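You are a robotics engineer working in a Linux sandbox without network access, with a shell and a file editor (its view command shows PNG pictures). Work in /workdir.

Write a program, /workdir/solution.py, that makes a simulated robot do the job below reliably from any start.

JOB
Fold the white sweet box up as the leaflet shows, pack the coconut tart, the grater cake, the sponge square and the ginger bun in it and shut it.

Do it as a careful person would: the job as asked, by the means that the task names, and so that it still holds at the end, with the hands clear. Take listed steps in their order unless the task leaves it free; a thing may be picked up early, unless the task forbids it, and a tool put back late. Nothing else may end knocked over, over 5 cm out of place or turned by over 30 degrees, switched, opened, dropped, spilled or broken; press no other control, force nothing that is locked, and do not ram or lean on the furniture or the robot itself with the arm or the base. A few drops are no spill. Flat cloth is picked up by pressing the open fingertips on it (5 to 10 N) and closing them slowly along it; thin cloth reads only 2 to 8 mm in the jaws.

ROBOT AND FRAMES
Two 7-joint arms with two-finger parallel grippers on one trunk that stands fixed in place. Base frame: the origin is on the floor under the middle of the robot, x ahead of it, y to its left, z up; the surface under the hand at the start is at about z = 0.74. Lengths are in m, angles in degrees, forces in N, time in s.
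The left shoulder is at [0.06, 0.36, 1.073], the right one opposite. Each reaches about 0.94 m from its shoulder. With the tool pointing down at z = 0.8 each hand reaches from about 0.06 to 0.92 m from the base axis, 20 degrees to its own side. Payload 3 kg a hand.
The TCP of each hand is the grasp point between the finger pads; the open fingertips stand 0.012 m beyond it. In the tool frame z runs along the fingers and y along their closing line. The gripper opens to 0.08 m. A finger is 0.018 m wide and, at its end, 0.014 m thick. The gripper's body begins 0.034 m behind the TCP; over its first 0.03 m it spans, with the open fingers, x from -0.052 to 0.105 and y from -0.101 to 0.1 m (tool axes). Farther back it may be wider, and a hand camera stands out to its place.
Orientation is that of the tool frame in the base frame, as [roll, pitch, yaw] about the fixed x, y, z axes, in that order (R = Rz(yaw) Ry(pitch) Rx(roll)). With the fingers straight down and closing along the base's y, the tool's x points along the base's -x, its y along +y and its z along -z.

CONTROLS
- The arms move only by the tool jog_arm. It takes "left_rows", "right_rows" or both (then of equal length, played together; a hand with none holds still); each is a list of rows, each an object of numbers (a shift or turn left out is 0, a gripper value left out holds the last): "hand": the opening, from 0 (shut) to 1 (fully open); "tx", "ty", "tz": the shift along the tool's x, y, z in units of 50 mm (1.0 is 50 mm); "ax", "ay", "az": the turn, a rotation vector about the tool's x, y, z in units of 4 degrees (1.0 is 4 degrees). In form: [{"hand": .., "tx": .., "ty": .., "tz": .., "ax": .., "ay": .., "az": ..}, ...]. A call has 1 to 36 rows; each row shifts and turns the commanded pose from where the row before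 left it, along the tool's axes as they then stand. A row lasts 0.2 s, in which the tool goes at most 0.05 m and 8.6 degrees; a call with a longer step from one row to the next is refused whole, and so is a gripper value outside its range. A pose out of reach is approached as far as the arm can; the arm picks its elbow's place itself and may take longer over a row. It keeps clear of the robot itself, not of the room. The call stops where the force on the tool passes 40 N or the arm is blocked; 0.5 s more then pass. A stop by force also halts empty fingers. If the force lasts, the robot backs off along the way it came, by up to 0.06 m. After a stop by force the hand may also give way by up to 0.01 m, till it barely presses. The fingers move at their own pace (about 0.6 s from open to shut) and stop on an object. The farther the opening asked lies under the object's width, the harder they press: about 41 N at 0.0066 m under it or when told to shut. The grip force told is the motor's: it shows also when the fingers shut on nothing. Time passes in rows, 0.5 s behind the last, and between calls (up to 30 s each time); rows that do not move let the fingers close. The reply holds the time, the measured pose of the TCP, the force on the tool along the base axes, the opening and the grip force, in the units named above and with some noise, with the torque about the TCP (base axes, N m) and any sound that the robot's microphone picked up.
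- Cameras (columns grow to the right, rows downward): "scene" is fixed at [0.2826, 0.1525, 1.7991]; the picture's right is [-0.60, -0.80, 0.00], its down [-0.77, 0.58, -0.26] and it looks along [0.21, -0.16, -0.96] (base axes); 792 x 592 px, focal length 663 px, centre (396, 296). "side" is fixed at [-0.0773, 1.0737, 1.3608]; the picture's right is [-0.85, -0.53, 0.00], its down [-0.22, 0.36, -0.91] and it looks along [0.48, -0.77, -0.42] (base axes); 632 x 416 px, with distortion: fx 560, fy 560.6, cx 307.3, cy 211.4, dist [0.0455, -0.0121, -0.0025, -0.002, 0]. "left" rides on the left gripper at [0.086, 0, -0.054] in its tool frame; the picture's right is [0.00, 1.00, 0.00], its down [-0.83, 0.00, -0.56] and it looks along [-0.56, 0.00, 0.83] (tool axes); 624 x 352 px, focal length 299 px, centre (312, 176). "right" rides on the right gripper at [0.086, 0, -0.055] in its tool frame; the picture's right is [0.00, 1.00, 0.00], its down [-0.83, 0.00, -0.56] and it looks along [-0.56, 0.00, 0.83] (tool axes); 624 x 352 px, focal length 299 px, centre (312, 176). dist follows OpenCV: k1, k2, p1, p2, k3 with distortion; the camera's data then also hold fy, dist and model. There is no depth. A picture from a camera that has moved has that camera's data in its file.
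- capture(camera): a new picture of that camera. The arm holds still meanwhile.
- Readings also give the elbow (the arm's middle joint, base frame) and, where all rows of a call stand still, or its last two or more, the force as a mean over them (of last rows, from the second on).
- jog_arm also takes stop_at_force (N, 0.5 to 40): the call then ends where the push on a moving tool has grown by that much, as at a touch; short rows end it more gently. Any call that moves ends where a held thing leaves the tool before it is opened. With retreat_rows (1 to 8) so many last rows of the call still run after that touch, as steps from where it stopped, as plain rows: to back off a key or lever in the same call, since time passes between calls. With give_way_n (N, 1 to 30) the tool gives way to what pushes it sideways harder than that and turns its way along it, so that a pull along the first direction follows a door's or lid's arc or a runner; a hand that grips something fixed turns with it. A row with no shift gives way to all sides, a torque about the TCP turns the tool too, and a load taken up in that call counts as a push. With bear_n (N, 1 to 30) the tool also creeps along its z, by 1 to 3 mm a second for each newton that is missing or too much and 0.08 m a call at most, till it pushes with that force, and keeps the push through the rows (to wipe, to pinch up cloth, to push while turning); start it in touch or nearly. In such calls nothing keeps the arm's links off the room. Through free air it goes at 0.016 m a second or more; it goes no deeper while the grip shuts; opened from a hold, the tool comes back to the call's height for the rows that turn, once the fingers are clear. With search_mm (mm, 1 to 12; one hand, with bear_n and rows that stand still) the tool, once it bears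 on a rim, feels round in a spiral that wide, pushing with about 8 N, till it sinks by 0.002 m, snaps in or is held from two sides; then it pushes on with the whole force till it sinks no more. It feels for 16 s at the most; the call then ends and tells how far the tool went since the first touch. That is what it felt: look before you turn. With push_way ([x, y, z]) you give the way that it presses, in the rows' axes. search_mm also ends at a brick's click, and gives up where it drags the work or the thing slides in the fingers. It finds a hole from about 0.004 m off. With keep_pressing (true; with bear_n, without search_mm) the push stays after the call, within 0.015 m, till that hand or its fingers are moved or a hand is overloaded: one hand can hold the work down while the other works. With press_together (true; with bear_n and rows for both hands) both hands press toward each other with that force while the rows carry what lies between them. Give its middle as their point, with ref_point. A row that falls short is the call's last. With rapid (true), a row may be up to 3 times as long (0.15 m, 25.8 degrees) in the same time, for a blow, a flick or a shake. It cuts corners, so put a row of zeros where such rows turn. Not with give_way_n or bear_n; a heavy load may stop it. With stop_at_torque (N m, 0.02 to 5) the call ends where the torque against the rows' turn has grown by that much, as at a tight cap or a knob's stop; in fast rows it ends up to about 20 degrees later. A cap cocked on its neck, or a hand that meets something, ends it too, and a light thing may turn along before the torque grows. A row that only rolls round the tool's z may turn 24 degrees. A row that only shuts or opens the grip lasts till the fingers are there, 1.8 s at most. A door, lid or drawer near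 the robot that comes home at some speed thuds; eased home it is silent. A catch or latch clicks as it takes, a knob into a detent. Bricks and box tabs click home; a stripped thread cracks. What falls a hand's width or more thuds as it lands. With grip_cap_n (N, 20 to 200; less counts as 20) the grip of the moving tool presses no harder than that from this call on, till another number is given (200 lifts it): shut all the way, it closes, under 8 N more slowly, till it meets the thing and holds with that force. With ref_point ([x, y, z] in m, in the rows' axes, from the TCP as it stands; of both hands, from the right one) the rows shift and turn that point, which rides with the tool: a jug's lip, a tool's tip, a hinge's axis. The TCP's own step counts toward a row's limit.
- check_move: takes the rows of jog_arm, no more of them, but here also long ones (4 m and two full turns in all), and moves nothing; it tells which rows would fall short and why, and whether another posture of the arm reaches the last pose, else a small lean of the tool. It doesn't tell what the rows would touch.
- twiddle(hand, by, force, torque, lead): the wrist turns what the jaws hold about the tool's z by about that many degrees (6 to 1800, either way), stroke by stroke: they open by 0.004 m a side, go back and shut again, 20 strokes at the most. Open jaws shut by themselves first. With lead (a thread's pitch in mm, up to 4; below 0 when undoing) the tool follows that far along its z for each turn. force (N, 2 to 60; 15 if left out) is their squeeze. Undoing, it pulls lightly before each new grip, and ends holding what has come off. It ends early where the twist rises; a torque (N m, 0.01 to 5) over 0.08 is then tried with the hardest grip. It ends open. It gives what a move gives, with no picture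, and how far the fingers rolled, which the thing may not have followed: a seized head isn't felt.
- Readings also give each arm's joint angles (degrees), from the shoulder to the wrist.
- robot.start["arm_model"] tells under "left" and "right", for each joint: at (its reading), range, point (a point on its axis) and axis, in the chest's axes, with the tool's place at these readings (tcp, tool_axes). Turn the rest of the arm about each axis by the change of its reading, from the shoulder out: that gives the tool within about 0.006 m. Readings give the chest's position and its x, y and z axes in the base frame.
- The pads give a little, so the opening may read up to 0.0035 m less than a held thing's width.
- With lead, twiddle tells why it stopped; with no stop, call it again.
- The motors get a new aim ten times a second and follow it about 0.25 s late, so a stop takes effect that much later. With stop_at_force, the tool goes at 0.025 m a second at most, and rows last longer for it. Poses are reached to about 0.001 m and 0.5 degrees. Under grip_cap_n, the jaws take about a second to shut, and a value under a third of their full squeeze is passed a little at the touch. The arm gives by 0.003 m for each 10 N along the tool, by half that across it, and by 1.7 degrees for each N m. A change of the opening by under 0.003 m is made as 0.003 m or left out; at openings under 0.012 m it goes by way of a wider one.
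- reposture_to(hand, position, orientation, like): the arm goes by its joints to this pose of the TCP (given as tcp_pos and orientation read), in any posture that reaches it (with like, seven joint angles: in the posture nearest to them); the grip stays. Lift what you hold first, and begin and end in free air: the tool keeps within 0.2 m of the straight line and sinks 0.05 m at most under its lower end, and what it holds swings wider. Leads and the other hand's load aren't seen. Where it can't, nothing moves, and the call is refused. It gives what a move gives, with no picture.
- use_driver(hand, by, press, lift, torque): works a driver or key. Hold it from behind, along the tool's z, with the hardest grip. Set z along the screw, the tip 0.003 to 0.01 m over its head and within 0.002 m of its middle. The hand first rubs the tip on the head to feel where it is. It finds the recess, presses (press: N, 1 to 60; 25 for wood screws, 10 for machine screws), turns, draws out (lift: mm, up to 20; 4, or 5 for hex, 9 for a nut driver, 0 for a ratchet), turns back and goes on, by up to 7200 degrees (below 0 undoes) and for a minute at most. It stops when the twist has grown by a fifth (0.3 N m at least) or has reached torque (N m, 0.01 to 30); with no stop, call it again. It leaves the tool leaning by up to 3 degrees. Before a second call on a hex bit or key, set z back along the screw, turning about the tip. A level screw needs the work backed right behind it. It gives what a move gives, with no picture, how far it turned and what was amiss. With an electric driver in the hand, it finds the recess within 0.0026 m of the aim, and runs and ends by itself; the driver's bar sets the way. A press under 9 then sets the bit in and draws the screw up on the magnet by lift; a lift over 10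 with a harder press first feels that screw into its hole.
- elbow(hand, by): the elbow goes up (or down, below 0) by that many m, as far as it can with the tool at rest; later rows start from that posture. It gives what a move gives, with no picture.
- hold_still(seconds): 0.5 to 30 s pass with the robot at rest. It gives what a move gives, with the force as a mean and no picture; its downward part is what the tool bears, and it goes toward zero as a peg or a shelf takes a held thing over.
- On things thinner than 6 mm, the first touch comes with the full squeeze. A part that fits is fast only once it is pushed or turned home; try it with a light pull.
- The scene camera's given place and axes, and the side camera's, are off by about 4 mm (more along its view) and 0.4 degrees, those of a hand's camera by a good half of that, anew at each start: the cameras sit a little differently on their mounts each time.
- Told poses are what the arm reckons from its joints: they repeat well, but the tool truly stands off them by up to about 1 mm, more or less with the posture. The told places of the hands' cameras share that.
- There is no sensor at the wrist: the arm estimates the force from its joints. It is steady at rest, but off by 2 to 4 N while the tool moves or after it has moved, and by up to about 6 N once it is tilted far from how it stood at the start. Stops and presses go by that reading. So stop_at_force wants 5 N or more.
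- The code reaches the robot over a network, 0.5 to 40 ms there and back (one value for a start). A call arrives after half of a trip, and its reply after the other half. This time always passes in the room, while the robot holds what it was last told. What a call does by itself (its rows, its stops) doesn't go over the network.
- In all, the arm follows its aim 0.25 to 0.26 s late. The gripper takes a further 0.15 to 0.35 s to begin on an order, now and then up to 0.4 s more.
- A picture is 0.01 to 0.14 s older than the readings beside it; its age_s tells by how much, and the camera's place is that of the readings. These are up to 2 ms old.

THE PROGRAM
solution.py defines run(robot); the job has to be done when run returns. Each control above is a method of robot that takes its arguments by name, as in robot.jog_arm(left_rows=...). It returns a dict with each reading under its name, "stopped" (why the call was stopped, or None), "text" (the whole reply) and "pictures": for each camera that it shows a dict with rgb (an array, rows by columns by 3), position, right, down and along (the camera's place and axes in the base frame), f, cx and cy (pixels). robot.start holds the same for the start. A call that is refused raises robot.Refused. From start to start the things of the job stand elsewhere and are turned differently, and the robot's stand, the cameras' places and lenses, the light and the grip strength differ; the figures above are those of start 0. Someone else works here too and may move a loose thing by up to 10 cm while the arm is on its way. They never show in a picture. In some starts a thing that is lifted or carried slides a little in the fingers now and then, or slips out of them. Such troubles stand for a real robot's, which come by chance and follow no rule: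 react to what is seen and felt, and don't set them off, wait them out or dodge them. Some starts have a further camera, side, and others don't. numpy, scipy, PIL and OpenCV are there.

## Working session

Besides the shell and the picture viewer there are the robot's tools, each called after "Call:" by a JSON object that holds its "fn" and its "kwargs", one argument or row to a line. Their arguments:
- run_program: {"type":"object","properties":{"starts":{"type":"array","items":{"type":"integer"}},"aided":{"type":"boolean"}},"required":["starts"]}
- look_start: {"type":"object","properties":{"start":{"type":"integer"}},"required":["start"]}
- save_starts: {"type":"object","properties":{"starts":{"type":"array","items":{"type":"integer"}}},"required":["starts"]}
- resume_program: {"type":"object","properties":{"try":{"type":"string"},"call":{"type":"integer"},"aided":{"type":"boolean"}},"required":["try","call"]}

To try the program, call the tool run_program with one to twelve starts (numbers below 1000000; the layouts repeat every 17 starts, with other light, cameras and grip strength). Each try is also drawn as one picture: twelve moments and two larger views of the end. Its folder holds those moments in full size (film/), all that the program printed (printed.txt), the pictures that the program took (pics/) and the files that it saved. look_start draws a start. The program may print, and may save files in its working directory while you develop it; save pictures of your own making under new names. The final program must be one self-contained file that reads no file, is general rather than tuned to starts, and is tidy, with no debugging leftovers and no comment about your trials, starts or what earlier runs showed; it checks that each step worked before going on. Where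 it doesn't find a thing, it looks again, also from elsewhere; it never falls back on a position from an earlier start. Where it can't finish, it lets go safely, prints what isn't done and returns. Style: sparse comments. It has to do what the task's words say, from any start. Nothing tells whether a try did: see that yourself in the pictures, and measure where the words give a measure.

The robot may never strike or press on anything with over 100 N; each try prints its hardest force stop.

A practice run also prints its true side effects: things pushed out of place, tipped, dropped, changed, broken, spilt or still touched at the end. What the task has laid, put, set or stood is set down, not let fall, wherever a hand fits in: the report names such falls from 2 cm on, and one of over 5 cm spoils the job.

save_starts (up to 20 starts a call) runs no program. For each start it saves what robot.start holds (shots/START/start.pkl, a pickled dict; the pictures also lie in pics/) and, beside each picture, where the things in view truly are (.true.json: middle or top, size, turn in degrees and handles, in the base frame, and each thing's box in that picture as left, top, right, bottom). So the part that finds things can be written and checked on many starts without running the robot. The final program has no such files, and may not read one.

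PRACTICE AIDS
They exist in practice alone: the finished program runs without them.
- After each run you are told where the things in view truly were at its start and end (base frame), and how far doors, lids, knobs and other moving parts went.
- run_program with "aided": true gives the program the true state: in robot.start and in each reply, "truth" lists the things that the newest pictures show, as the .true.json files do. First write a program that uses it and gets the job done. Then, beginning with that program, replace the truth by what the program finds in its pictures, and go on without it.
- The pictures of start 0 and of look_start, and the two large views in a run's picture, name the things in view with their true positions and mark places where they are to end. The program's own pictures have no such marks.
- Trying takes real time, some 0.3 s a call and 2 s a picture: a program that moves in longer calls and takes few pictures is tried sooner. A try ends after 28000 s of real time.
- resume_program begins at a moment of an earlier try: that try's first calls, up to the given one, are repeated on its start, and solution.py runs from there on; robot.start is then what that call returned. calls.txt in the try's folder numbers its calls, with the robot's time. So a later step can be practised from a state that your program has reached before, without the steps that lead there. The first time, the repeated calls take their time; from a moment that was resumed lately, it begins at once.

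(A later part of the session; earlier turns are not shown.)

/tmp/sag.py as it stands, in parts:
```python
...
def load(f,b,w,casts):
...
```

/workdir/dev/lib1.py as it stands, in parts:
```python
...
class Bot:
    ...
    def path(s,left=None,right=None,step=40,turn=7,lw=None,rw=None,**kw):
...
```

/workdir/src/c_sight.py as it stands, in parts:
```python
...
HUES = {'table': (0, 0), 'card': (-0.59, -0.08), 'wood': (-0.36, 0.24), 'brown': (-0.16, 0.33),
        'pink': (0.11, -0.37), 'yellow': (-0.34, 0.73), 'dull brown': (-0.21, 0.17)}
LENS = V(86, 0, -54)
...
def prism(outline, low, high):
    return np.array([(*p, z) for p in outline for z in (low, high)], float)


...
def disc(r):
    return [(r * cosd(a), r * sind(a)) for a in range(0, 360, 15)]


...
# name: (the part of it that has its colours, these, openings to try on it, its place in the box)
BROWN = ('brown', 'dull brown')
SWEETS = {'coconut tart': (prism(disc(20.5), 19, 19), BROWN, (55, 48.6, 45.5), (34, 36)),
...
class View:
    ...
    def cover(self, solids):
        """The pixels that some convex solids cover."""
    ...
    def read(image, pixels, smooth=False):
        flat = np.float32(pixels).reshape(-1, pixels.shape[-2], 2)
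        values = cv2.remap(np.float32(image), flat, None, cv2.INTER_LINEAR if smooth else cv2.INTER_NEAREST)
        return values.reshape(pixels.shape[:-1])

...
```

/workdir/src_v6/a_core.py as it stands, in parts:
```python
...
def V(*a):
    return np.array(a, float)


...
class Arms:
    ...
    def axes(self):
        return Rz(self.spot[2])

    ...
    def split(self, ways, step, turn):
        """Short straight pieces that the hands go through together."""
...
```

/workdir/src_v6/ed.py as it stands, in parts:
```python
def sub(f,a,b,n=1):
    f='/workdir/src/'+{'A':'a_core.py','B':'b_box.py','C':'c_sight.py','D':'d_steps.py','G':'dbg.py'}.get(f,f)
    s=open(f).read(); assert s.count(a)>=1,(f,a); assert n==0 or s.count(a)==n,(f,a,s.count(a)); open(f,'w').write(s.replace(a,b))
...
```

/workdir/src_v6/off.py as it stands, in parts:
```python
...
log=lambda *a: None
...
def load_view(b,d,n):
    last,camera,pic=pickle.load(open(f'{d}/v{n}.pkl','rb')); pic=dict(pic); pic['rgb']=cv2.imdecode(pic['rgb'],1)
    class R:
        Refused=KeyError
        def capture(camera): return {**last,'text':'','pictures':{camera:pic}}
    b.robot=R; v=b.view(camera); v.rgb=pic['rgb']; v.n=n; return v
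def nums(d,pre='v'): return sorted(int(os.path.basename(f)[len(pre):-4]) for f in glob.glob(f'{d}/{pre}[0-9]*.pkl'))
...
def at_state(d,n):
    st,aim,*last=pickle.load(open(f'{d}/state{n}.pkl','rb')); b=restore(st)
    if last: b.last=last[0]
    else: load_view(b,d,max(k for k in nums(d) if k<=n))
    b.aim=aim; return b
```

```bash
cd /workdir && cat /tmp/kinds.py; cat src/off.py; cat src/dbg.py; cat src/ed.py; cat res.sh; cat src/t_all.py; cat src/e_run.py
```

```text
import sys; sys.path.insert(0,'/workdir/src')
from off import *
COL=np.array([(40,40,160),(200,200,200),(90,160,200),(20,60,110),(200,80,255),(0,230,255),(60,90,110)],np.uint8)
ims=[]
for a in sys.argv[1:]:
    d,n=a.split(':'); d='runs/'+d; n=int(n)
    b=at_state(d,max(k for k in nums(d,'state') if k<=n)); v=load_view(b,d,n)
    k=COL[v.kind]; k[~v.clear]//=3
    im=np.vstack([cv2.resize(np.ascontiguousarray(x[110:,180:-180]),(240,220)) for x in (v.rgb[...,::-1],k)]); cv2.putText(im,a[4:],(2,16),0,.5,(0,255,255),1); ims.append(im)
while len(ims)%6: ims.append(ims[0]*0)
cv2.imwrite('/tmp/m.png',np.vstack([np.hstack(ims[i:i+6]) for i in range(0,len(ims),6)]))
import sys,pickle,time,json,os; sys.path.insert(0,'/workdir/dev')
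os.environ['OPENBLAS_NUM_THREADS']='1'
from starts import truth
for f in ('a_core','b_box','c_sight','d_steps'):
    if os.path.exists(f'/workdir/src/{f}.py'): exec(compile(open(f'/workdir/src/{f}.py').read(),f'/workdir/src/{f}.py','exec'))
np.set_printoptions(suppress=True, precision=1, linewidth=200)
BOX=[(533,143,5),(382,224,-16),(517,191,50),(500,208,-7),(650,253,14),(615,233,-31),(603,341,6),(593,156,24),(594,172,26),(636,156,10),(635,219,5),(574,115,11),(570,195,19),(597,219,11),(564,172,41),(601,178,-2),(609,234,-19)]
log=lambda *a: None
def bot(i,cls=None):
    class R:
        start=pickle.load(open(f'/workdir/shots/{i}/start.pkl','rb'))
        Refused=KeyError
        def capture(camera): return R.start
    return (cls or Eyes)(R)
def draw(b,view,rgb,k=2,reach=3):
    im=rgb[...,::-1].copy(); im[~view.clear]//=2; im=cv2.resize(im,None,fx=k,fy=k,interpolation=cv2.INTER_CUBIC)
    T=b.rim(np.r_[b.spot,list(b.angles.values())][None]); pts=np.einsum('nij,nkj->nki',T[0,RIM_PANEL],RIM)
    for P in b.solids(b.angles):
        n=len(P)//2; cv2.polylines(im,[np.int32((view.project(P[n:])[0]+.5)*k*8)],True,(255,200,0),1,cv2.LINE_AA,3)
    i,p,nr,sc,_=view.outline(pts,b.solids(b.angles))
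    if len(i):
      m=view.edges(p,nr,np.clip(reach*sc,2,22))
      for q,n,d,s in zip(p,nr,m,sc):
        col=(255,0,255) if np.isnan(d) else (0,255,0) if abs(d/s)<2.5*np.hypot(.7,.5/s) else (0,255,255)
        cv2.circle(im,tuple(map(int,(q+.5+n*np.nan_to_num(d))*k)),2,col,-1)
    return im
import glob
def load_view(b,d,n):
    last,camera,pic=pickle.load(open(f'{d}/v{n}.pkl','rb')); pic=dict(pic); pic['rgb']=cv2.imdecode(pic['rgb'],1)
    class R:
        Refused=KeyError
        def capture(camera): return {**last,'text':'','pictures':{camera:pic}}
    b.robot=R; v=b.view(camera); v.rgb=pic['rgb']; v.n=n; return v
def nums(d,pre='v'): return sorted(int(os.path.basename(f)[len(pre):-4]) for f in glob.glob(f'{d}/{pre}[0-9]*.pkl'))
def restore(st):
    b=bot(0,Job)
    for k,v in st.items(): setattr(b,k,v)
    b.fix={c:np.r_[f,np.zeros(13-len(f))] for c,f in b.fix.items()}
    return b
def show(b,views,k=1,cols=2,reach=3,out='/tmp/m.png'):
    ims=[draw(b,v,v.rgb,k,reach) for v in views]; H=max(a.shape[0] for a in ims); W=max(a.shape[1] for a in ims)
    ims=[cv2.copyMakeBorder(a,0,H-a.shape[0],0,W-a.shape[1],0) for a in ims]
    while len(ims)%cols: ims.append(ims[0]*0)
    cv2.imwrite(out,np.vstack([np.hstack(ims[i:i+cols]) for i in range(0,len(ims),cols)]))
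def at_state(d,n):
    st,aim,*last=pickle.load(open(f'{d}/state{n}.pkl','rb')); b=restore(st)
    if last: b.last=last[0]
    else: load_view(b,d,max(k for k in nums(d) if k<=n))
    b.aim=aim; return b

import pickle,time,copy
np.set_printoptions(suppress=True, precision=1, linewidth=200)
LOG=open('log.txt','w')
def log(*a): print(*a,file=LOG,flush=True)
SHORT={'right side':'RS','left side':'LS','right back ear':'RB','left back ear':'LB','right front ear':'RF','left front ear':'LF','front wall':'FW','wall top':'WT','inner wall':'IW','back wall':'BW','lid':'LID','lid flap':'FL','right lid wing':'RW','left lid wing':'LW'}
MINE={'far side':'RS','near side':'LS','far back ear':'RB','near back ear':'LB','far front ear':'RF','near front ear':'LF','front':'FW','top':'WT','inner':'IW','back':'BW','lid':'LID','flap':'FL','far wing':'RW','near wing':'LW'}
KEEP=('casts','spot','angles','doubt','fix','trust','things','top','sweets','table','done','packed','holder','clicks','grasp','worked')
CHEAT=False; PEEK=()
class Debug:
    truth={}; seen=set(); n=0; pics=0
    def note(s,rep):
        if rep.get('truth'):
            s.seen=set()
            for t in rep['truth']: s.truth[t['name']]=t; s.seen.add(t['name'])
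    def call(s,name,**kw):
        try: rep=super().call(name,**kw)
        except Trouble as t: s.n+=1; log(s.n,'REFUSED',t); raise
        s.n+=1; s.note(rep)
        extra=[l for l in rep['text'].split('\n') if l.strip() and not l.startswith(('t:','left_','right_','chest','stopped','left joints','right joints','picture','stops so far'))]
        if name=='capture': extra=[]; s.rep=rep; s.pics+=1
        if extra or rep['stopped']: log(s.n,name,'TEXT',extra,'STOP',rep['stopped'])
        if name=='reposture_to':
            d=np.abs(s.joints(kw['hand'])-kw['like']).max()
            if d>8: log(s.n,'repost',kw['hand'],s.joints(kw['hand']),V(*kw['like']))
        return rep
    def state(s): return copy.deepcopy({k:getattr(s,k) for k in KEEP if hasattr(s,k)})
    def view(s,camera,*a):
        v=super().view(camera,*a); v.n=s.n
        pic=dict(s.rep['pictures'][camera]); pic['rgb']=cv2.imencode('.png',pic['rgb'])[1]
        pickle.dump(({k:x for k,x in s.last.items() if k not in ('pictures','text','truth')},camera,pic),open(f'v{s.n}.pkl','wb'))
        return v
    def true_angles(s): return {m:s.truth[k]['now'] for m,c in MINE.items() for k in ['white sweet box '+{v:k for k,v in SHORT.items()}[c]] if k in s.seen}
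    def true_frame(s):
        B=s.truth['white sweet box']; x,y=np.array(B['centre'][:2])*1000; yaw=B['yaw']; ys=[]
        for a,b_,off in (('left side','right side',0),('front wall','back wall',-90)):
            a,b_='white sweet box '+a,'white sweet box '+b_
            if a in s.seen and b_ in s.seen:
                d=np.array(s.truth[b_]['pivot'])-s.truth[a]['pivot']; ys.append(np.degrees(np.arctan2(d[1],d[0]))+off)
        return V(x,y,np.mean([yaw]+[q for q in ys if abs(q-yaw)<1]))
    def fit(s,views,*a,**k):
        s.used=views; s.share=super().fit(views,*a,**k); return s.share
    def errs(s,loose=()):
        T=s.true_angles()
        e='' if 'white sweet box' not in s.seen else s.spot-s.true_frame()
        return f"sh{s.share:.2f} {s.spot.round()} err{e} "+' '.join(f"{MINE[c]}={a:.0f}"+(f"({T[c]:.0f})" if c in T else '')+(f"~{s.spread[c]:.1f}" if c in loose else '') for c,a in s.angles.items() if c in loose or abs(a-T.get(c,a))>4)
    def look(s,*hands,loose=(),views=None):
        st=s.state(); t=time.process_time(); views=views or s.views(*hands)
        pickle.dump((st,[v.n for v in views],loose,s.true_angles(),s.true_frame() if 'white sweet box' in s.seen else None),open(f'look{s.n}.pkl','wb'))
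        try: d=super().look(*hands,loose=loose,views=views)
        except Trouble:
            log(s.n,'LOOK FAILED',s.errs(loose)); d=0
            if not CHEAT: raise
        log(s.n,'look',''.join(v.camera[0] for v in views),'d%.0f'%d,s.errs(loose),'%.1fs'%(time.process_time()-t))
        if CHEAT:
            for k,a in s.true_angles().items():
                if abs(a-s.angles[k])>9: log('  CHEAT',k); s.angles[k]=a
            if 'white sweet box' in s.seen and np.abs((s.spot-s.true_frame())*(1,1,2)).max()>4: log('  CHEAT spot'); s.spot=s.true_frame(); d=0
        return d
    def st(s,tag,*hs):
        if tag in PEEK: s.cap('scene')
        B=s.truth.get('white sweet box')
        bx='' if B is None else f"box{s.axes.T@(np.array(B['centre'])*1000-s.origin)} {B['yaw']-s.spot[2]:.0f} t{B['tilt']}"
        log(s.n,tag,*[f"{h[0]}{s.local(s.true(h,s.measured(h)))[0].round()} e{s.lag(h)} w{s.width(h):.1f}/{s.last[h+'_grip_force']:.0f}" for h in hs],' '.join(f"{SHORT[k[16:]]}{'' if k in s.seen else '?'}={t['now']:.{int(abs(t['now'])<4)}f}" for k,t in s.truth.items() if 'now' in t and abs(t['now'])>.3),bx)
    def hold_down(s,*a,**k):
        if not s.holder: super().hold_down(*a,**k)
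    def cap(s,c): return s.call('capture',camera=c)['pictures'][c]
    def start(s,plan,busy=False):
        log(s.n,'plan',plan.hand[0],plan.key,'room %.0f'%plan.room)
        return super().start(plan,busy)
    def sweet_error(s,name):
        p,y=s.sweets[name]; T=s.truth.get(name)
        return (name,s.local((p,np.eye(3)))[0])+((p[:2]-1000*V(*T['centre'][:2]),round((y-T['yaw']+45)%90-45),T['centre'][2],T.get('tilt')) if name in s.seen else ())
    def lie_error(s,name,middle,tilt):
        T=s.truth.get(name)
        return (name,s.local((middle,np.eye(3)))[0],round(tilt))+((middle-1000*V(*T['centre']),T.get('tilt')) if name in s.seen else ())
    def seat_truth(s,hand,name):
        T=s.truth.get(name); p,R=s.true(hand,s.measured(hand))
        return ((1000*V(*T['centre'])-p)@R,T.get('tilt')) if name in s.seen else ()
    def once(s,step,*args):
        pickle.dump((s.state(),s.aim,{k:x for k,x in s.last.items() if k not in ('pictures','text','truth')}),open(f'state{s.n}.pkl','wb')); super().once(step,*args)
    def make_room(s,*a):
        if s.holder: return
        t=time.process_time(); super().make_room(*a); log(s.n,'make_room',a[1],'%.1fs'%(time.process_time()-t))
class Bot(Debug,Job): pass
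def sub(f,a,b,n=1):
    f='/workdir/src/'+{'A':'a_core.py','B':'b_box.py','C':'c_sight.py','D':'d_steps.py','G':'dbg.py'}.get(f,f)
    s=open(f).read(); assert s.count(a)>=1,(f,a); assert n==0 or s.count(a)==n,(f,a,s.count(a)); open(f,'w').write(s.replace(a,b))
def cut(f,a,b,new):
    f='/workdir/src/'+{'A':'a_core.py','B':'b_box.py','C':'c_sight.py','D':'d_steps.py','G':'dbg.py'}.get(f,f)
    s=open(f).read(); assert s.count(a)==1,(f,a,s.count(a)); i=s.index(a); j=s.index(b,i+1); open(f,'w').write(s[:i]+new+s[j:])
#!/bin/sh
# res.sh rundir n [tries]: build a test program that goes on from state<n>.pkl
cd /workdir; ./mk.sh t_all
python - "$@" <<'PY'
import sys,base64
d,n=sys.argv[1:3]; t=sys.argv[3] if len(sys.argv)>3 else 1
open('/workdir/solution.py','a').write(f"\nTRIES={t}\nRESUME=({n},{base64.b64encode(open(f'{d}/state{n}.pkl','rb').read())!r})\n")
PY
class Halt(Exception): pass
def halt(*a,**k): raise Halt
TRIES=1
RESUME=None
def run(robot):
    b=Bot(robot); b.note(robot.start)
    if RESUME:
        import base64
        n,blob=RESUME; st,aim,*_=pickle.loads(base64.b64decode(blob)); b.n=n
        for k,v in st.items(): setattr(b,k,v)
        if b.holder:
            h=b.holder; p,R=b.aim[h]; b.aim[h]=aim[h]
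        prep(b)
    if TRIES==1: b.withdraw=lambda: None
    with suppress(Halt): b.work()
    log('END t=%.0f pics %d'%(b.last['t'],b.pics))
def prep(b): pass


def run(robot):
    Job(robot).work()
```

```bash
cd /workdir && grep -n "seat\|find \|sweet\|TROUBLE\|lie " runs/171_start100/log.txt | sed -n 1,140p | cut -c1-170
```

```text
10:  find coconut tart [560.  -88.  -53.5] 3.0 0.97 0.08
11:  find grater cake [ 641.  -107.   -12.5] 3.0 0.87 0.01
12:  find sponge square [ 721.  -125.   -19.8] 2.87 0.91 0.03
13:  find ginger bun [561.  -88.  -53.5] 3.0 0.65 0.01
14:  find ginger bun [ 800.  -143.5  -48.8] 2.17 0.95 0.04
179:  find coconut tart [557.5 -88.5 -32.5] 1.0 0.98 0.07
180:485 sweet ('coconut tart', array([ -73.7, -194.9,   12. ]), array([-0.5,  0.5]), 13, 0.762, 0)
181:  find coconut tart [566.5 -91.5 -59.5] 0.96 0.61 0.06
183:  find grater cake [ 637. -107.  -10.] 1.0 0.89 0.01
184:  find ginger bun [ 800. -143.  -45.] 1.42 0.92 0.04
185:  find sponge square [ 719.5 -125.   -17.5] 1.0 0.96 0.05
186:  find coconut tart [ 801. -146.  -35.] 1.42 1.0 0.59
187:  find coconut tart [559.5 -89.  -63.8] 1.0 0.97 0.04
191:  lie coconut tart [561.1 -87.6   4.6 201.6  13. ] 608 [608, 0, 0]
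192:500 lie ('coconut tart', array([ -69.5, -194.9,   18.8]), 13, array([ 3.1,  1.4, -3.2]), 0)
200:  find grater cake [ 639.  -107.    -8.8] 1.0 0.88 0.0
201:  find ginger bun [ 799. -143.  -58.] 1.38 0.91 0.04
202:  find sponge square [ 720.  -125.   -22.5] 1.0 0.95 0.04
203:  find coconut tart [ 799.  -147.   -39.2] 1.38 1.0 0.59
204:  find coconut tart [470.  -74.  -62.5] 1.0 0.96 0.17
209:  lie coconut tart [469.5 -74.4   0.  314.1   0. ] 1183 [1183, 0, 0]
210:537 lie ('coconut tart', array([-150.9, -151.5,   10. ]), 0, array([ 0.5, -1.4,  0. ]), 0)
211:  find coconut tart [469.5 -74.4 -35.5] 3.0 0.97 0.15
213:  find coconut tart [469.  -73.4 -53.8] 1.0 0.99 0.12
214:540 sweet ('coconut tart', array([-151. , -150.4,    0. ]), array([ 0. , -0.4]), 12, 0.75, 0)
215:  find coconut tart [479.  -75.4 -65.2] 0.87 0.71 0.17
217:  find grater cake [ 637. -107.  -10.] 1.0 0.88 0.01
218:  find ginger bun [ 800.5 -143.   -31.5] 1.46 0.91 0.05
219:  find sponge square [ 720. -126.  -15.] 1.0 0.95 0.04
220:  find coconut tart [ 801.  -146.   -41.5] 1.46 1.0 0.61
221:  find coconut tart [470.5 -74.  -60. ] 1.0 0.97 0.18
226:  lie coconut tart [469.6 -74.4   0.  194.8   0.8] 1218 [1218, 0, 0]
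227:558 lie ('coconut tart', array([-150.6, -151.7,   10.3]), 1, array([ 0.6, -1.4,  0.3]), 0)
228:  find coconut tart [469.6 -74.4 -61.2] 3.0 0.98 0.13
230:  find coconut tart [468.6 -72.9 -45. ] 1.0 0.98 0.11
231:561 sweet ('coconut tart', array([-151. , -149.9,    0. ]), array([-0.4,  0.1]), 12, 0.75, 0)
232:  find coconut tart [477.6 -75.4 -49.5] 0.79 0.7 0.15
239:588 seat coconut tart 6 10 (array([-1.3,  0.6,  4.3]), 1)
241:593 seat coconut tart 8 (array([-0.7,  0.8,  5.2]), 1)
244:  find coconut tart [469.2 -72.2 -36.2] 1.0 0.99 0.12
245:601 sweet ('coconut tart', array([-150.3, -149.4,    0. ]), array([ 0.2, -0.2]), 37, 0.75, 0)
247:  find coconut tart [468.7 -71.2 -45. ] 1.0 1.0 0.12
248:604 sweet ('coconut tart', array([-150.4, -148.2,    0. ]), array([-0.3,  0.8]), 37, 0.75, 0)
249:  find coconut tart [480.7 -73.2 -27. ] 0.87 0.7 0.09
255:630 seat coconut tart 5 12 (array([-1.1,  0.2,  4.8]), 0)
257:635 seat coconut tart 9 (array([-1.6,  0.4,  4.3]), 0)
260:  find coconut tart [470.1 -71.6 -60. ] 1.0 0.99 0.13
261:643 sweet ('coconut tart', array([-149.7, -149.1,    0. ]), array([1.1, 0.4]), -29, 0.75, 0)
263:  find coconut tart [469.1 -71.6 -32.5] 1.0 0.98 0.13
264:646 sweet ('coconut tart', array([-150.6, -148.7,    0. ]), array([0.1, 0.4]), -29, 0.75, 0)
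265:  find coconut tart [479.1 -71.6 -46.5] 0.83 0.72 0.11
272:673 seat coconut tart 7 10 (array([-1.1,  0.4,  5.3]), 0)
274:678 seat coconut tart 8 (array([-0.1,  0.9,  4.9]), 0)
277:  find coconut tart [470.  -72.7 -60. ] 1.0 0.99 0.11
278:686 sweet ('coconut tart', array([-150., -150.,    0.]), array([-0. , -0.7]), -4, 0.75, 0)
280:  find coconut tart [469.  -71.7 -56.2] 1.0 0.99 0.1
281:689 sweet ('coconut tart', array([-150.6, -148.7,    0. ]), array([-1. ,  0.3]), -4, 0.75, 0)
282:  find coconut tart [478.  -70.7 -58.5] 0.87 0.74 0.11
288:715 seat coconut tart 7 9 (array([-1.6,  0.6,  4.4]), 0)
290:720 seat coconut tart 7 (array([-1.5,  0.8,  5.3]), 0)
293:  find coconut tart [468.9 -71.8 -43.8] 1.0 1.0 0.1
294:728 sweet ('coconut tart', array([-150.6, -148.7,    0. ]), array([-1.1, -0.8]), 21, 0.75, 0)
296:  find coconut tart [468.9 -70.8 -61.2] 1.0 0.99 0.1
297:731 sweet ('coconut tart', array([-150.3, -147.8,    0. ]), array([-1.1,  0.2]), 21, 0.75, 0)
298:  find coconut tart [471.4 -69.8 -31.2] 0.92 0.78 0.13
305:758 seat coconut tart 9 7 (array([-2. ,  0.8,  4.9]), 0)
307:763 seat coconut tart 5 (array([-0.8,  0.9,  4.3]), 0)
310:  find coconut tart [469.5 -72.3 -42.5] 1.0 1.0 0.11
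311:771 sweet ('coconut tart', array([-150.3, -149.4,    0. ]), array([-0.5, -1.3]), -44, 0.75, 0)
313:  find coconut tart [468.5 -70.8 -52.5] 1.0 0.98 0.09
314:774 sweet ('coconut tart', array([-150.7, -147.6,    0. ]), array([-1.5,  0.2]), -44, 0.75, 0)
315:  find coconut tart [469.5 -71.3 -48.2] 0.83 0.68 0.1
321:800 seat coconut tart 6 11 (array([-2.1,  1.2,  3.9]), 0)
323:805 seat coconut tart 8 (array([-1.9,  0.5,  4.1]), 0)
326:  find coconut tart [471.  -71.8 -62.5] 1.0 1.0 0.12
327:813 sweet ('coconut tart', array([-148.7, -149.4,    0. ]), array([ 1. , -0.8]), -19, 0.75, 0)
329:  find coconut tart [469.5 -71.8 -33.8] 1.0 0.99 0.11
330:816 sweet ('coconut tart', array([-150.1, -148.9,    0. ]), array([-0.5, -0.8]), -19, 0.75, 0)
331:  find coconut tart [479.5 -73.8 -89.8] 0.83 0.69 0.11
338:843 seat coconut tart 5 11 (array([-1.3,  0.9,  4.6]), 0)
340:848 seat coconut tart 10 (array([-1.4,  1.2,  4.9]), 0)
343:  find coconut tart [469.  -71.8 -46.2] 1.0 1.0 0.11
344:856 sweet ('coconut tart', array([-150.6, -148.7,    0. ]), array([0. , 0.2]), 7, 0.75, 0)
345:856 TROUBLE the coconut tart does not stay put
353:  find coconut tart [469.5 -72.3 -46.2] 1.0 1.0 0.12
354:871 sweet ('coconut tart', array([-151.1, -149.4,    0. ]), array([ 0.5, -0.3]), 7, 0.75, 0)
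355:  find coconut tart [468.5 -72.3 -55. ] 0.92 0.99 0.1
361:897 seat coconut tart 17 0 (array([-1.4,  0.8,  5. ]), 0)
363:902 seat coconut tart 0 (array([-0.9,  1.5,  5.5]), 0)
366:  find coconut tart [581.3 165.2 -57.5] 1.0 0.84 0.05
367:910 sweet ('coconut tart', array([34.9, 35.7,  3. ]), array([ 1.3, -0.8]), -13, 0.753, 0)
370:  find grater cake [ 638. -107.  -10.] 1.0 0.95 0.04
371:913 sweet ('grater cake', array([  -5.2, -239.5,   12. ]), array([0., 0.]), -1, 0.762, 0)
372:  find grater cake [ 637. -107.  -10.] 1.0 0.97 0.02
379:940 seat grater cake 17 1 (array([-2.1, -0.4,  7.2]), 0)
381:945 seat grater cake 0 (array([-2. ,  0.4,  7.3]), 0)
384:  find grater cake [514.8 141.1 -25. ] 1.0 0.94 0.03
385:953 sweet ('grater cake', array([-35.1,  35.9,   3. ]), array([0.8, 0.1]), 0, 0.753, 0)
388:  find sponge square [ 720.  -125.   -17.5] 1.0 0.95 0.03
389:956 sweet ('sponge square', array([  67.4, -284.2,   12. ]), array([2., 0.]), 0, 0.762, 0)
390:  find sponge square [ 720.  -125.   -17.8] 1.0 0.97 0.02
396:984 TROUBLE the sponge square is not between the jaws
405:  find ginger bun [ 801.  -143.   -52.5] 1.5 0.91 0.03
406:  find sponge square [ 720.  -122.   -13.8] 1.0 0.94 0.03
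410:  lie sponge square [ 719.8 -120.5    8.4  167.     1.3] 1720 [1720, 0, 1707]
411:1007 lie ('sponge square', array([  67.7, -279.9,   18.9]), 1, array([ 1.8,  0.5, -3.1]), 0)
412:  find sponge square [ 718.8 -121.5  -13.8] 3.0 0.93 0.0
414:  find sponge square [ 719.8 -122.   -13.8] 1.0 0.96 0.02
415:1010 sweet ('sponge square', array([  67.2, -281.3,   12. ]), array([ 1.8, -1. ]), -1, 0.762, 0)
416:  find sponge square [ 720.3 -121.5  -12.5] 1.0 0.97 0.01
422:1036 seat sponge square 14 0 (array([-0.2,  0.2,  5.2]), 0)
424:1041 seat sponge square 0 (array([ 0.2, -0.7,  5.3]), 0)
427:  find sponge square [602.2 101.1 -25. ] 1.0 0.91 0.0
428:1049 sweet ('sponge square', array([ 33.1, -31.7,   3. ]), array([-0.8,  0.1]), 0, 0.753, 0)
431:  find ginger bun [ 798.  -144.   -33.8] 1.0 0.93 0.01
432:1052 sweet ('ginger bun', array([ 134. , -328.7,   12. ]), array([ 0., -1.]), 13, 0.762, 0)
433:  find ginger bun [ 800.  -141.5  -53.8] 1.0 0.94 0.04
439:1078 seat ginger bun 11 0 (array([-1.3,  0.8,  4.7]), 1)
441:1083 seat ginger bun 0 (array([-0.7,  0.8,  4.3]), 0)
444:  find ginger bun [538.9  76.9 -60. ] 1.0 0.9 0.0
445:1091 sweet ('ginger bun', array([-34., -32.,   3.]), array([ 0.9, -0.1]), -7, 0.753, 0)
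```

```bash
cd /workdir && python /tmp/kinds.py 171_start100:487 171_start100:563 171_start100:578 && ls runs/171_start100 | head -20; ls runs | tail -30
```

```text
calls.txt
film
film.png
log.txt
look1000.pkl
look1035.pkl
look104.pkl
look1048.pkl
look1077.pkl
look1090.pkl
look1096.pkl
look1103.pkl
look1118.pkl
look1134.pkl
look1137.pkl
look1146.pkl
look123.pkl
look127.pkl
look141.pkl
look144.pkl
165_start92
165_start93
165_start94
165_start95
165_start96
165_start97
165_start98
165_start99
166_start101
166_start104
166_start119
166_start120
166_start122
166_start123
166_start125
166_start136
166_start137
166_start139
167_start88
168_start88
169_start88
170_start88
171_start100
171_start101
171_start106
171_start122
171_start92
171_start93
171_start96
171_start98
```

View /tmp/m.png

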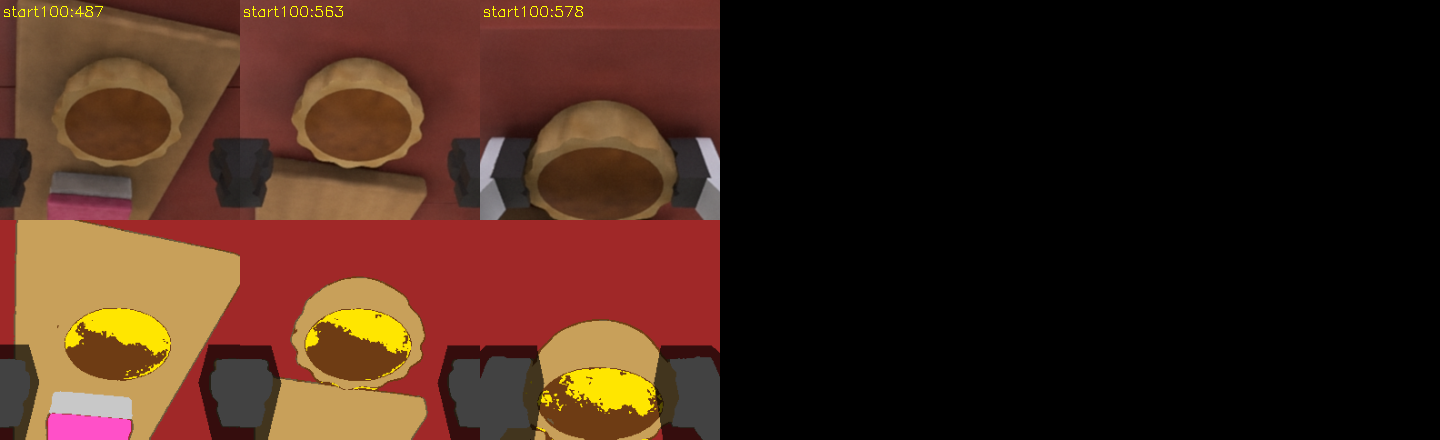

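```bash
cd /workdir && cat > /tmp/hues.py <<'E'
import sys; sys.path.insert(0,'/workdir/src')
from off import *
import re
from multiprocessing import Pool
def one(d):
    out=[]
    try: L=open(d+'/log.txt').read().split('\n')
    except: return out
    for l in L:
        m=re.match(r"(\d+) sweet \('([a-z ]+)', array\(\[(.*?)\]\)",l)
        if not m: continue
        n=int(m[1]); name=m[2]; loc=V(*map(float,m[3].split(',')))
        vs=nums(d); 
        if n not in vs: continue
        looks=[k for k in nums(d,'look') if k<=n]
        b=at_state(d,max(k for k in nums(d,'state') if k<=n))
        st=pickle.load(open(f'{d}/look{looks[-1]}.pkl','rb'))[0]
        b.casts=st['casts']
        if looks[-1]>max(k for k in nums(d,'state') if k<=n): b.spot=st['spot']
        P=b.origin+b.axes@loc
        for k in [n]+([n+2] if n+2 in vs and loc[2]>5 else []):
            v=load_view(b,d,k)
            rgb=cv2.GaussianBlur(np.float32(v.rgb),(0,0),.8)+3; hue=np.log(rgb[...,:2]/rgb[...,1:])-np.median(b.casts[v.camera],0)
            mask=v.cover([P+prism(disc(14),19,19)])&v.clear
            if mask.sum()>50: out.append((d,k,name,hue[mask][::max(1,mask.sum()//150)],rgb[mask].mean(0)))
    return out
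ds=sorted(glob.glob('runs/1[4-7]?_start*'))
ds=[d for d in ds if os.path.exists(d+'/log.txt')]
print(len(ds))
def safe(d):
    try: return one(d)
    except Exception as e: return []
with Pool(8) as p: R=sum(p.map(safe,ds),[])
pickle.dump(R,open('/tmp/hues.pkl','wb'))
im=np.full((900,900,3),255,np.uint8)
C={'coconut tart':(0,0,255),'grater cake':(255,0,255),'sponge square':(0,170,170),'ginger bun':(0,120,0)}
px=lambda h:(int(500+h[0]*500),int(600-h[1]*500))
for d,k,name,h,c in R:
    for q in h[::4]: cv2.circle(im,px(q),1,C[name],-1)
for k,h in HUES.items(): cv2.circle(im,px(h),6,(0,0,0),2); cv2.putText(im,k,(px(h)[0]+8,px(h)[1]),0,.5,(0,0,0),1)
for x in np.arange(-1,1,.2): cv2.putText(im,'%.1f'%x,px((x,-.55)),0,.4,(0,0,0)); cv2.putText(im,'%.1f'%x,px((-.95,x)),0,.4,(0,0,0))
cv2.imwrite('/tmp/m.png',im); print(len(R),len({r[0] for r in R}))
E
nproc; time python /tmp/hues.py
```

```text
2
78
666 53
real	0m33.871s
user	1m0.706s
sys	0m2.691s
```

View /tmp/m.png

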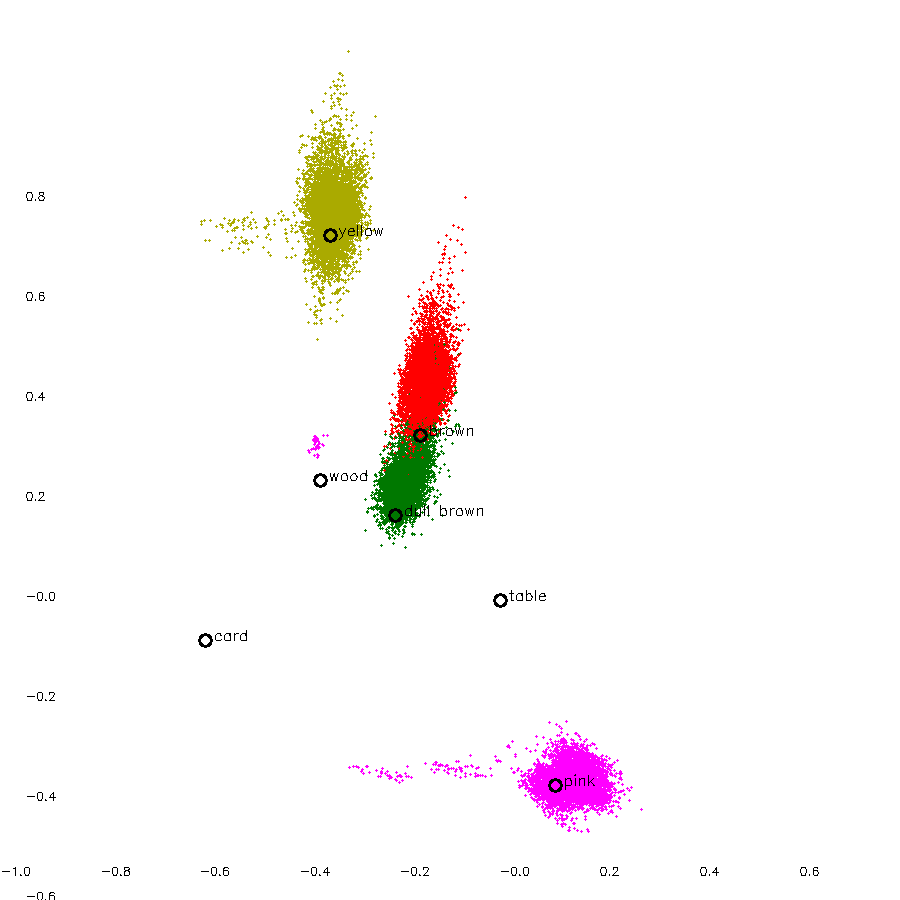

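```bash
cd /workdir && PYTHONPATH=src python - <<'E'
from ed import *
sub('C',"'dull brown': (-0.21, 0.17)}","'dull brown': (-0.21, 0.17), 'rich brown': (-0.1, 0.62)}")
sub('C',"BROWN = ('brown', 'dull brown')","BROWN = ('brown', 'dull brown', 'rich brown')")
E
sed -i 's/(60,90,110)\]/(60,90,110),(10,50,140)]/' /tmp/kinds.py
for d in runs/171_start*; do echo $d; grep "seat" $d/log.txt | cut -c1-100 | tr '\n' ';' | sed 's/array//g; s/seat //g; s/coconut //g; s/grater //g; s/ square//g; s/ginger //g; s/  */ /g' | cut -c1-900; echo; done
```

```text
runs/171_start100
588 tart 6 10 (([-1.3, 0.6, 4.3]), 1);593 tart 8 (([-0.7, 0.8, 5.2]), 1);630 tart 5 12 (([-1.1, 0.2, 4.8]), 0);635 tart 9 (([-1.6, 0.4, 4.3]), 0);673 tart 7 10 (([-1.1, 0.4, 5.3]), 0);678 tart 8 (([-0.1, 0.9, 4.9]), 0);715 tart 7 9 (([-1.6, 0.6, 4.4]), 0);720 tart 7 (([-1.5, 0.8, 5.3]), 0);758 tart 9 7 (([-2. , 0.8, 4.9]), 0);763 tart 5 (([-0.8, 0.9, 4.3]), 0);800 tart 6 11 (([-2.1, 1.2, 3.9]), 0);805 tart 8 (([-1.9, 0.5, 4.1]), 0);843 tart 5 11 (([-1.3, 0.9, 4.6]), 0);848 tart 10 (([-1.4, 1.2, 4.9]), 0);897 tart 17 0 (([-1.4, 0.8, 5. ]), 0);902 tart 0 (([-0.9, 1.5, 5.5]), 0);940 cake 17 1 (([-2.1, -0.4, 7.2]), 0);945 cake 0 (([-2. , 0.4, 7.3]), 0);1036 sponge 14 0 (([-0.2, 0.2, 5.2]), 0);1041 sponge 0 (([ 0.2, -0.7, 5.3]), 0);1078 bun 11 0 (([-1.3, 0.8, 4.7]), 1);1083 bun 0 (([-0.7, 0.8, 4.3]), 0);

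runs/171_start101
562 tart 15 0 (([-0.7, 0.1, 4.3]), 0);567 tart 0 (([-0.9, -0.8, 4. ]), 0);609 cake 17 0 (([-0.8, -0.4, 7.4]), 0);614 cake 0 (([-1. , 0.6, 7.4]), 0);651 sponge 15 0 (([2.2, 0.3, 5.2]), 0);656 sponge 0 (([ 2.2, -0. , 4.8]), 0);693 bun 18 0 (([ 1.9, -0.2, 6.5]), 20);698 bun 0 (([ 2.2, -0.4, 7.2]), 20);

runs/171_start106
536 tart 15 2 (([-2.4, -0.3, 5.6]), 0);541 tart 0 (([-1.3, -0.3, 5.6]), 1);584 cake 16 1 (([-1.2, -0.6, 4.1]), 0);589 cake 0 (([-0.5, -0.5, 4.8]), 0);626 sponge 22 0 (([2.3, 0. , 5.8]), 0);631 sponge 0 (([ 2.3, -0.5, 6.3]), 0);669 bun 18 0 (([-0.7, -0.1, 4.9]), 0);674 bun 0 (([-0.3, 0.1, 5.1]), 0);

runs/171_start122
499 tart 16 1 (([-1.3, 0.9, 4.5]), 0);504 tart 0 (([-0.9, 0.4, 4.8]), 0);546 cake 17 0 (([-2.3, -0.4, 4.3]), 0);551 cake 0 (([-2.4, 0.1, 4.4]), 0);690 sponge 15 3 (([1. , 0.3, 6.6]), 0);695 sponge 5 (([ 0.8, 0.2, 12.7]), 1);733 bun 12 0 (([-0.2, 1.2, 4.4]), 0);738 bun 0 (([0.3, 0.2, 4.4]), 0);

runs/171_start92
510 tart 16 1 (([-1. , 0.4, 4.7]), 0);515 tart 0 (([-0.7, -0.1, 4.7]), 0);558 cake 18 0 (([-1.8, 0.9, 6.2]), 0);563 cake 1 (([-2.3, 0.2, 8.6]), 0);600 sponge 15 0 (([1.4, 0.1, 4.3]), 0);605 sponge 0 (([1.7, 0.9, 4.4]), 0);643 bun 14 0 (([1.6, 0.3, 5.5]), 0);648 bun 0 (([1.1, 0.6, 4.8]), 0);

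runs/171_start93
516 tart 14 1 (([-1.4, 0.7, 3.7]), 1);521 tart 0 (([-1.4, 0.1, 3.6]), 1);559 cake 18 1 (([-0.2, -0.2, 7.6]), 0);564 cake 0 (([0.2, 0.3, 7.6]), 0);602 sponge 14 2 (([ 2.7, -0.8, 4.8]), 0);676 sponge 38 0 (([2.1, 0.1, 5.8]), 0);681 sponge 0 (([ 2.5, -0.4, 7. ]), 0);719 bun 18 0 (([1.2, 0.1, 7.7]), 20);724 bun 0 (([1.2, 0.6, 7.5]), 20);

runs/171_start96
510 tart 16 0 (([-0.8, -0.3, 3.7]), 0);515 tart 0 (([-0.2, 0. , 4.1]), 0);558 cake 16 0 (([-1.3, 0.1, 4.5]), 0);563 cake 0 (([-0.9, -0.3, 4.6]), 0);605 sponge 15 2 (([ 1.2, -0.3, 6.2]), 0);610 sponge 0 (([ 1.4, -0.7, 6.4]), 0);648 bun 12 5 (([0.7, 0.4, 4.4]), 2);653 bun 0 (([ 0.6, -0.3, 4.4]), 2);

runs/171_start98
537 tart 16 1 (([-0.5, -1. , 4.5]), 0);542 tart 0 (([ 0.5, -0.3, 4.9]), 0);579 cake 17 4 (([ 2.6, -0.4, 7.4]), 0);584 cake 3 (([ 2.6, -0.8, 8.5]), 0);621 sponge 16 4 (([ 3.7, -0.3, 7.6]), 0);626 sponge 4 (([ 4.4, -0.6, 9.2]), 0);665 bun 17 0 (([ 0.9, -0.5, 7.9]), 20);670 bun 0 (([ 1.2, -0.4, 7.8]), 20);
```

```bash
cd /workdir && sed -n 1,33p src/d_steps.py; sed -n 245,265p src/d_steps.py; sed -n 927,958p src/d_steps.py; sed -n 596,680p runs/171_start93/calls.txt | cut -c1-60 | grep -n capture
```

```text
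# ---------------------------------------------------------------- poses on the box
# A "ways" function gives the variants of one hand's job: for each key, the poses that it has to pass.

def gaze(point, yaw, distance, lean=0.0):
    """The pose from which the hand's camera looks at a point, facing yaw."""
    return at(point, LENS + distance * V(-0.56, 0, 0.83), tool(yaw, lean))


def foot(u, v, z, R, width=0):
    """The pose with the lowest corner of the fingertips at height z and their middle over (u, v)."""
    drop = 9 * abs(R[2, 0]) + (width / 2 + 14) * abs(R[2, 1])
    return at((u, v, z + drop), (0, 0, 12), R)


LOW_CARRY, HIGH_CARRY = 62, 88


def raised(pose, z=LOW_CARRY):
    return V(*pose[0][:2], z), pose[1]


def from_above(*poses, height=70):
    return [moved(poses[0], dz=height), *poses]


def hold_ways(places, yaws, leans, width=70, z=3):
    """Ways to press the card down with the fingertips."""
    return {(u, v, yaw, lean, roll): from_above(foot(u, v, z, tool(yaw, lean, roll), width))
            for u, v in places for yaw in yaws for lean, roll in leans}




def place_ways():
    return {yaw: [(V(u, 36, z), tool(yaw + 90 * (u < 0))) for u in (34, -34) for z in (110, 23)] for yaw in [45]}


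# stage: (the hand that holds, its ways, the ways of each job of the other hand)
PAIRS = {'stroke': ('right', hold_ways([(-45, -45)], (225, 250, 200), [(25, 180), (35, 180)]), stroke_ways()),
         'tilt': ('right', hold_ways([(-104, -45)], (225, 200), [(25, 180)], 0), tilt_ways()),
         'back': ('right', hold_ways([(0, -174)], [-90], [(10, 0), (5, 180)]),
                  *[ways for s in SIDES for ways in (overfold_ways(s), ear_ways(s, 1))]),
         'front': ('left', hold_ways([(0, 126)], [90], [(18, 180), (25, 0)]),
                   ear_ways(1, -1), ear_ways(-1, -1), front_ways(), roll_ways()),
         'lid': ('right', tray_ways(), flap_ways(), wing_ways(1), wing_ways(-1), raise_ways(-22, 30, 100)),
         'bend': ('right', rim_ways(), raise_ways(20, 0, 135)),
         'shut': ('right', cheek_ways(-1), cheek_ways(1))}
SINGLES = {'far flip': (flip_ways(1), HANDS), 'near flip': (flip_ways(-1), HANDS), 'pack': (place_ways(), ['right'])}


# ---------------------------------------------------------------- handling the card

        self.make_room(SHUT_SPOT, 'pack', 'shut')

    def grasps(self, name):
        """The yaws at which the open fingers come down round a sweet clear of other things and of the walls."""
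        point, turn = self.sweets[name]
        others, gaps = self.blocks(but=('tray', 'lid', name)), {}
        for yaw in turn + np.arange(0, 360, 45 if SWEETS[name][1] is BROWN else 90):
            tips = point + grid((-9, 9), (-48, -34, 34, 48), [9]) @ Rz(yaw).T
            beyond = (np.abs((tips - self.origin) @ self.axes)[:, :2] - (81.5, 84)).max(1)
            gaps[yaw - self.spot[2]] = min(block_gap(tips, others).min(), np.abs(beyond).min() - 3)
        return [yaw for yaw, gap in gaps.items() if gap > min(max(gaps.values()) - 1, 6)]

    def pack_way(self, name, grasp, lean, place):
        """The poses that take a sweet to its place, low but for a hop over the wall; `grasp` is squared to its sides."""
        point, turn = self.sweets[name]
        u, v, z = self.local((point, np.eye(3)))[0]
        if SWEETS[name][1] is not BROWN:
            grasp += (turn - self.spot[2] - grasp + 45) % 90 - 45
        here, there = foot(u, v, z + 3 - lean / 20, tool(grasp, lean)), (V(*SWEETS[name][3], 18), tool(place))
        outside = [p for p in np.linspace(there[0], here[0], 40) if np.abs(p[:2]).max() > 138]
        gate = (outside[0], there[1]) if outside else here
        hop = LOW_CARRY if self.in_box(point) else HIGH_CARRY
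        return [raised(here, 110), here, raised(here), raised(gate), raised(gate, hop), raised(there, hop), there]

    def pack_ways(self, name):
        """Ways to pack a sweet; the camera keeps off the lid."""
        inside, (u, v) = self.in_box(self.sweets[name][0]), SWEETS[name][3]
        places = [yaw for yaw in ((45, 225) if u * v > 0 else (135, -45)) if v < 0 or sind(yaw) > 0]
        grasps = [yaw for yaw in self.grasps(name) if not inside or sind(yaw) > -0.1]
        return {(grasp, lean, place): self.pack_way(name, grasp, lean, place)
                for lean in ((0,) if inside else (0, 20)) for grasp in grasps for place in places}

4:599 789.3 s capture
5:600 789.5 s capture
6:601 789.6 s capture
7:602 789.9 s capture
24:619 811.1 s capture
27:622 815.1 s capture
32:627 824.6 s capture
35:630 830.0 s capture
36:631 830.3 s capture
37:632 830.4 s capture
39:634 836.0 s capture
41:636 838.5 s capture
46:641 847.3 s capture
47:642 847.4 s capture
50:645 853.4 s capture
52:647 855.2 s capture
72:667 875.5 s capture
78:673 880.5 s capture
79:674 880.6 s capture
80:675 880.7 s capture
81:676 881.0 s capture
```

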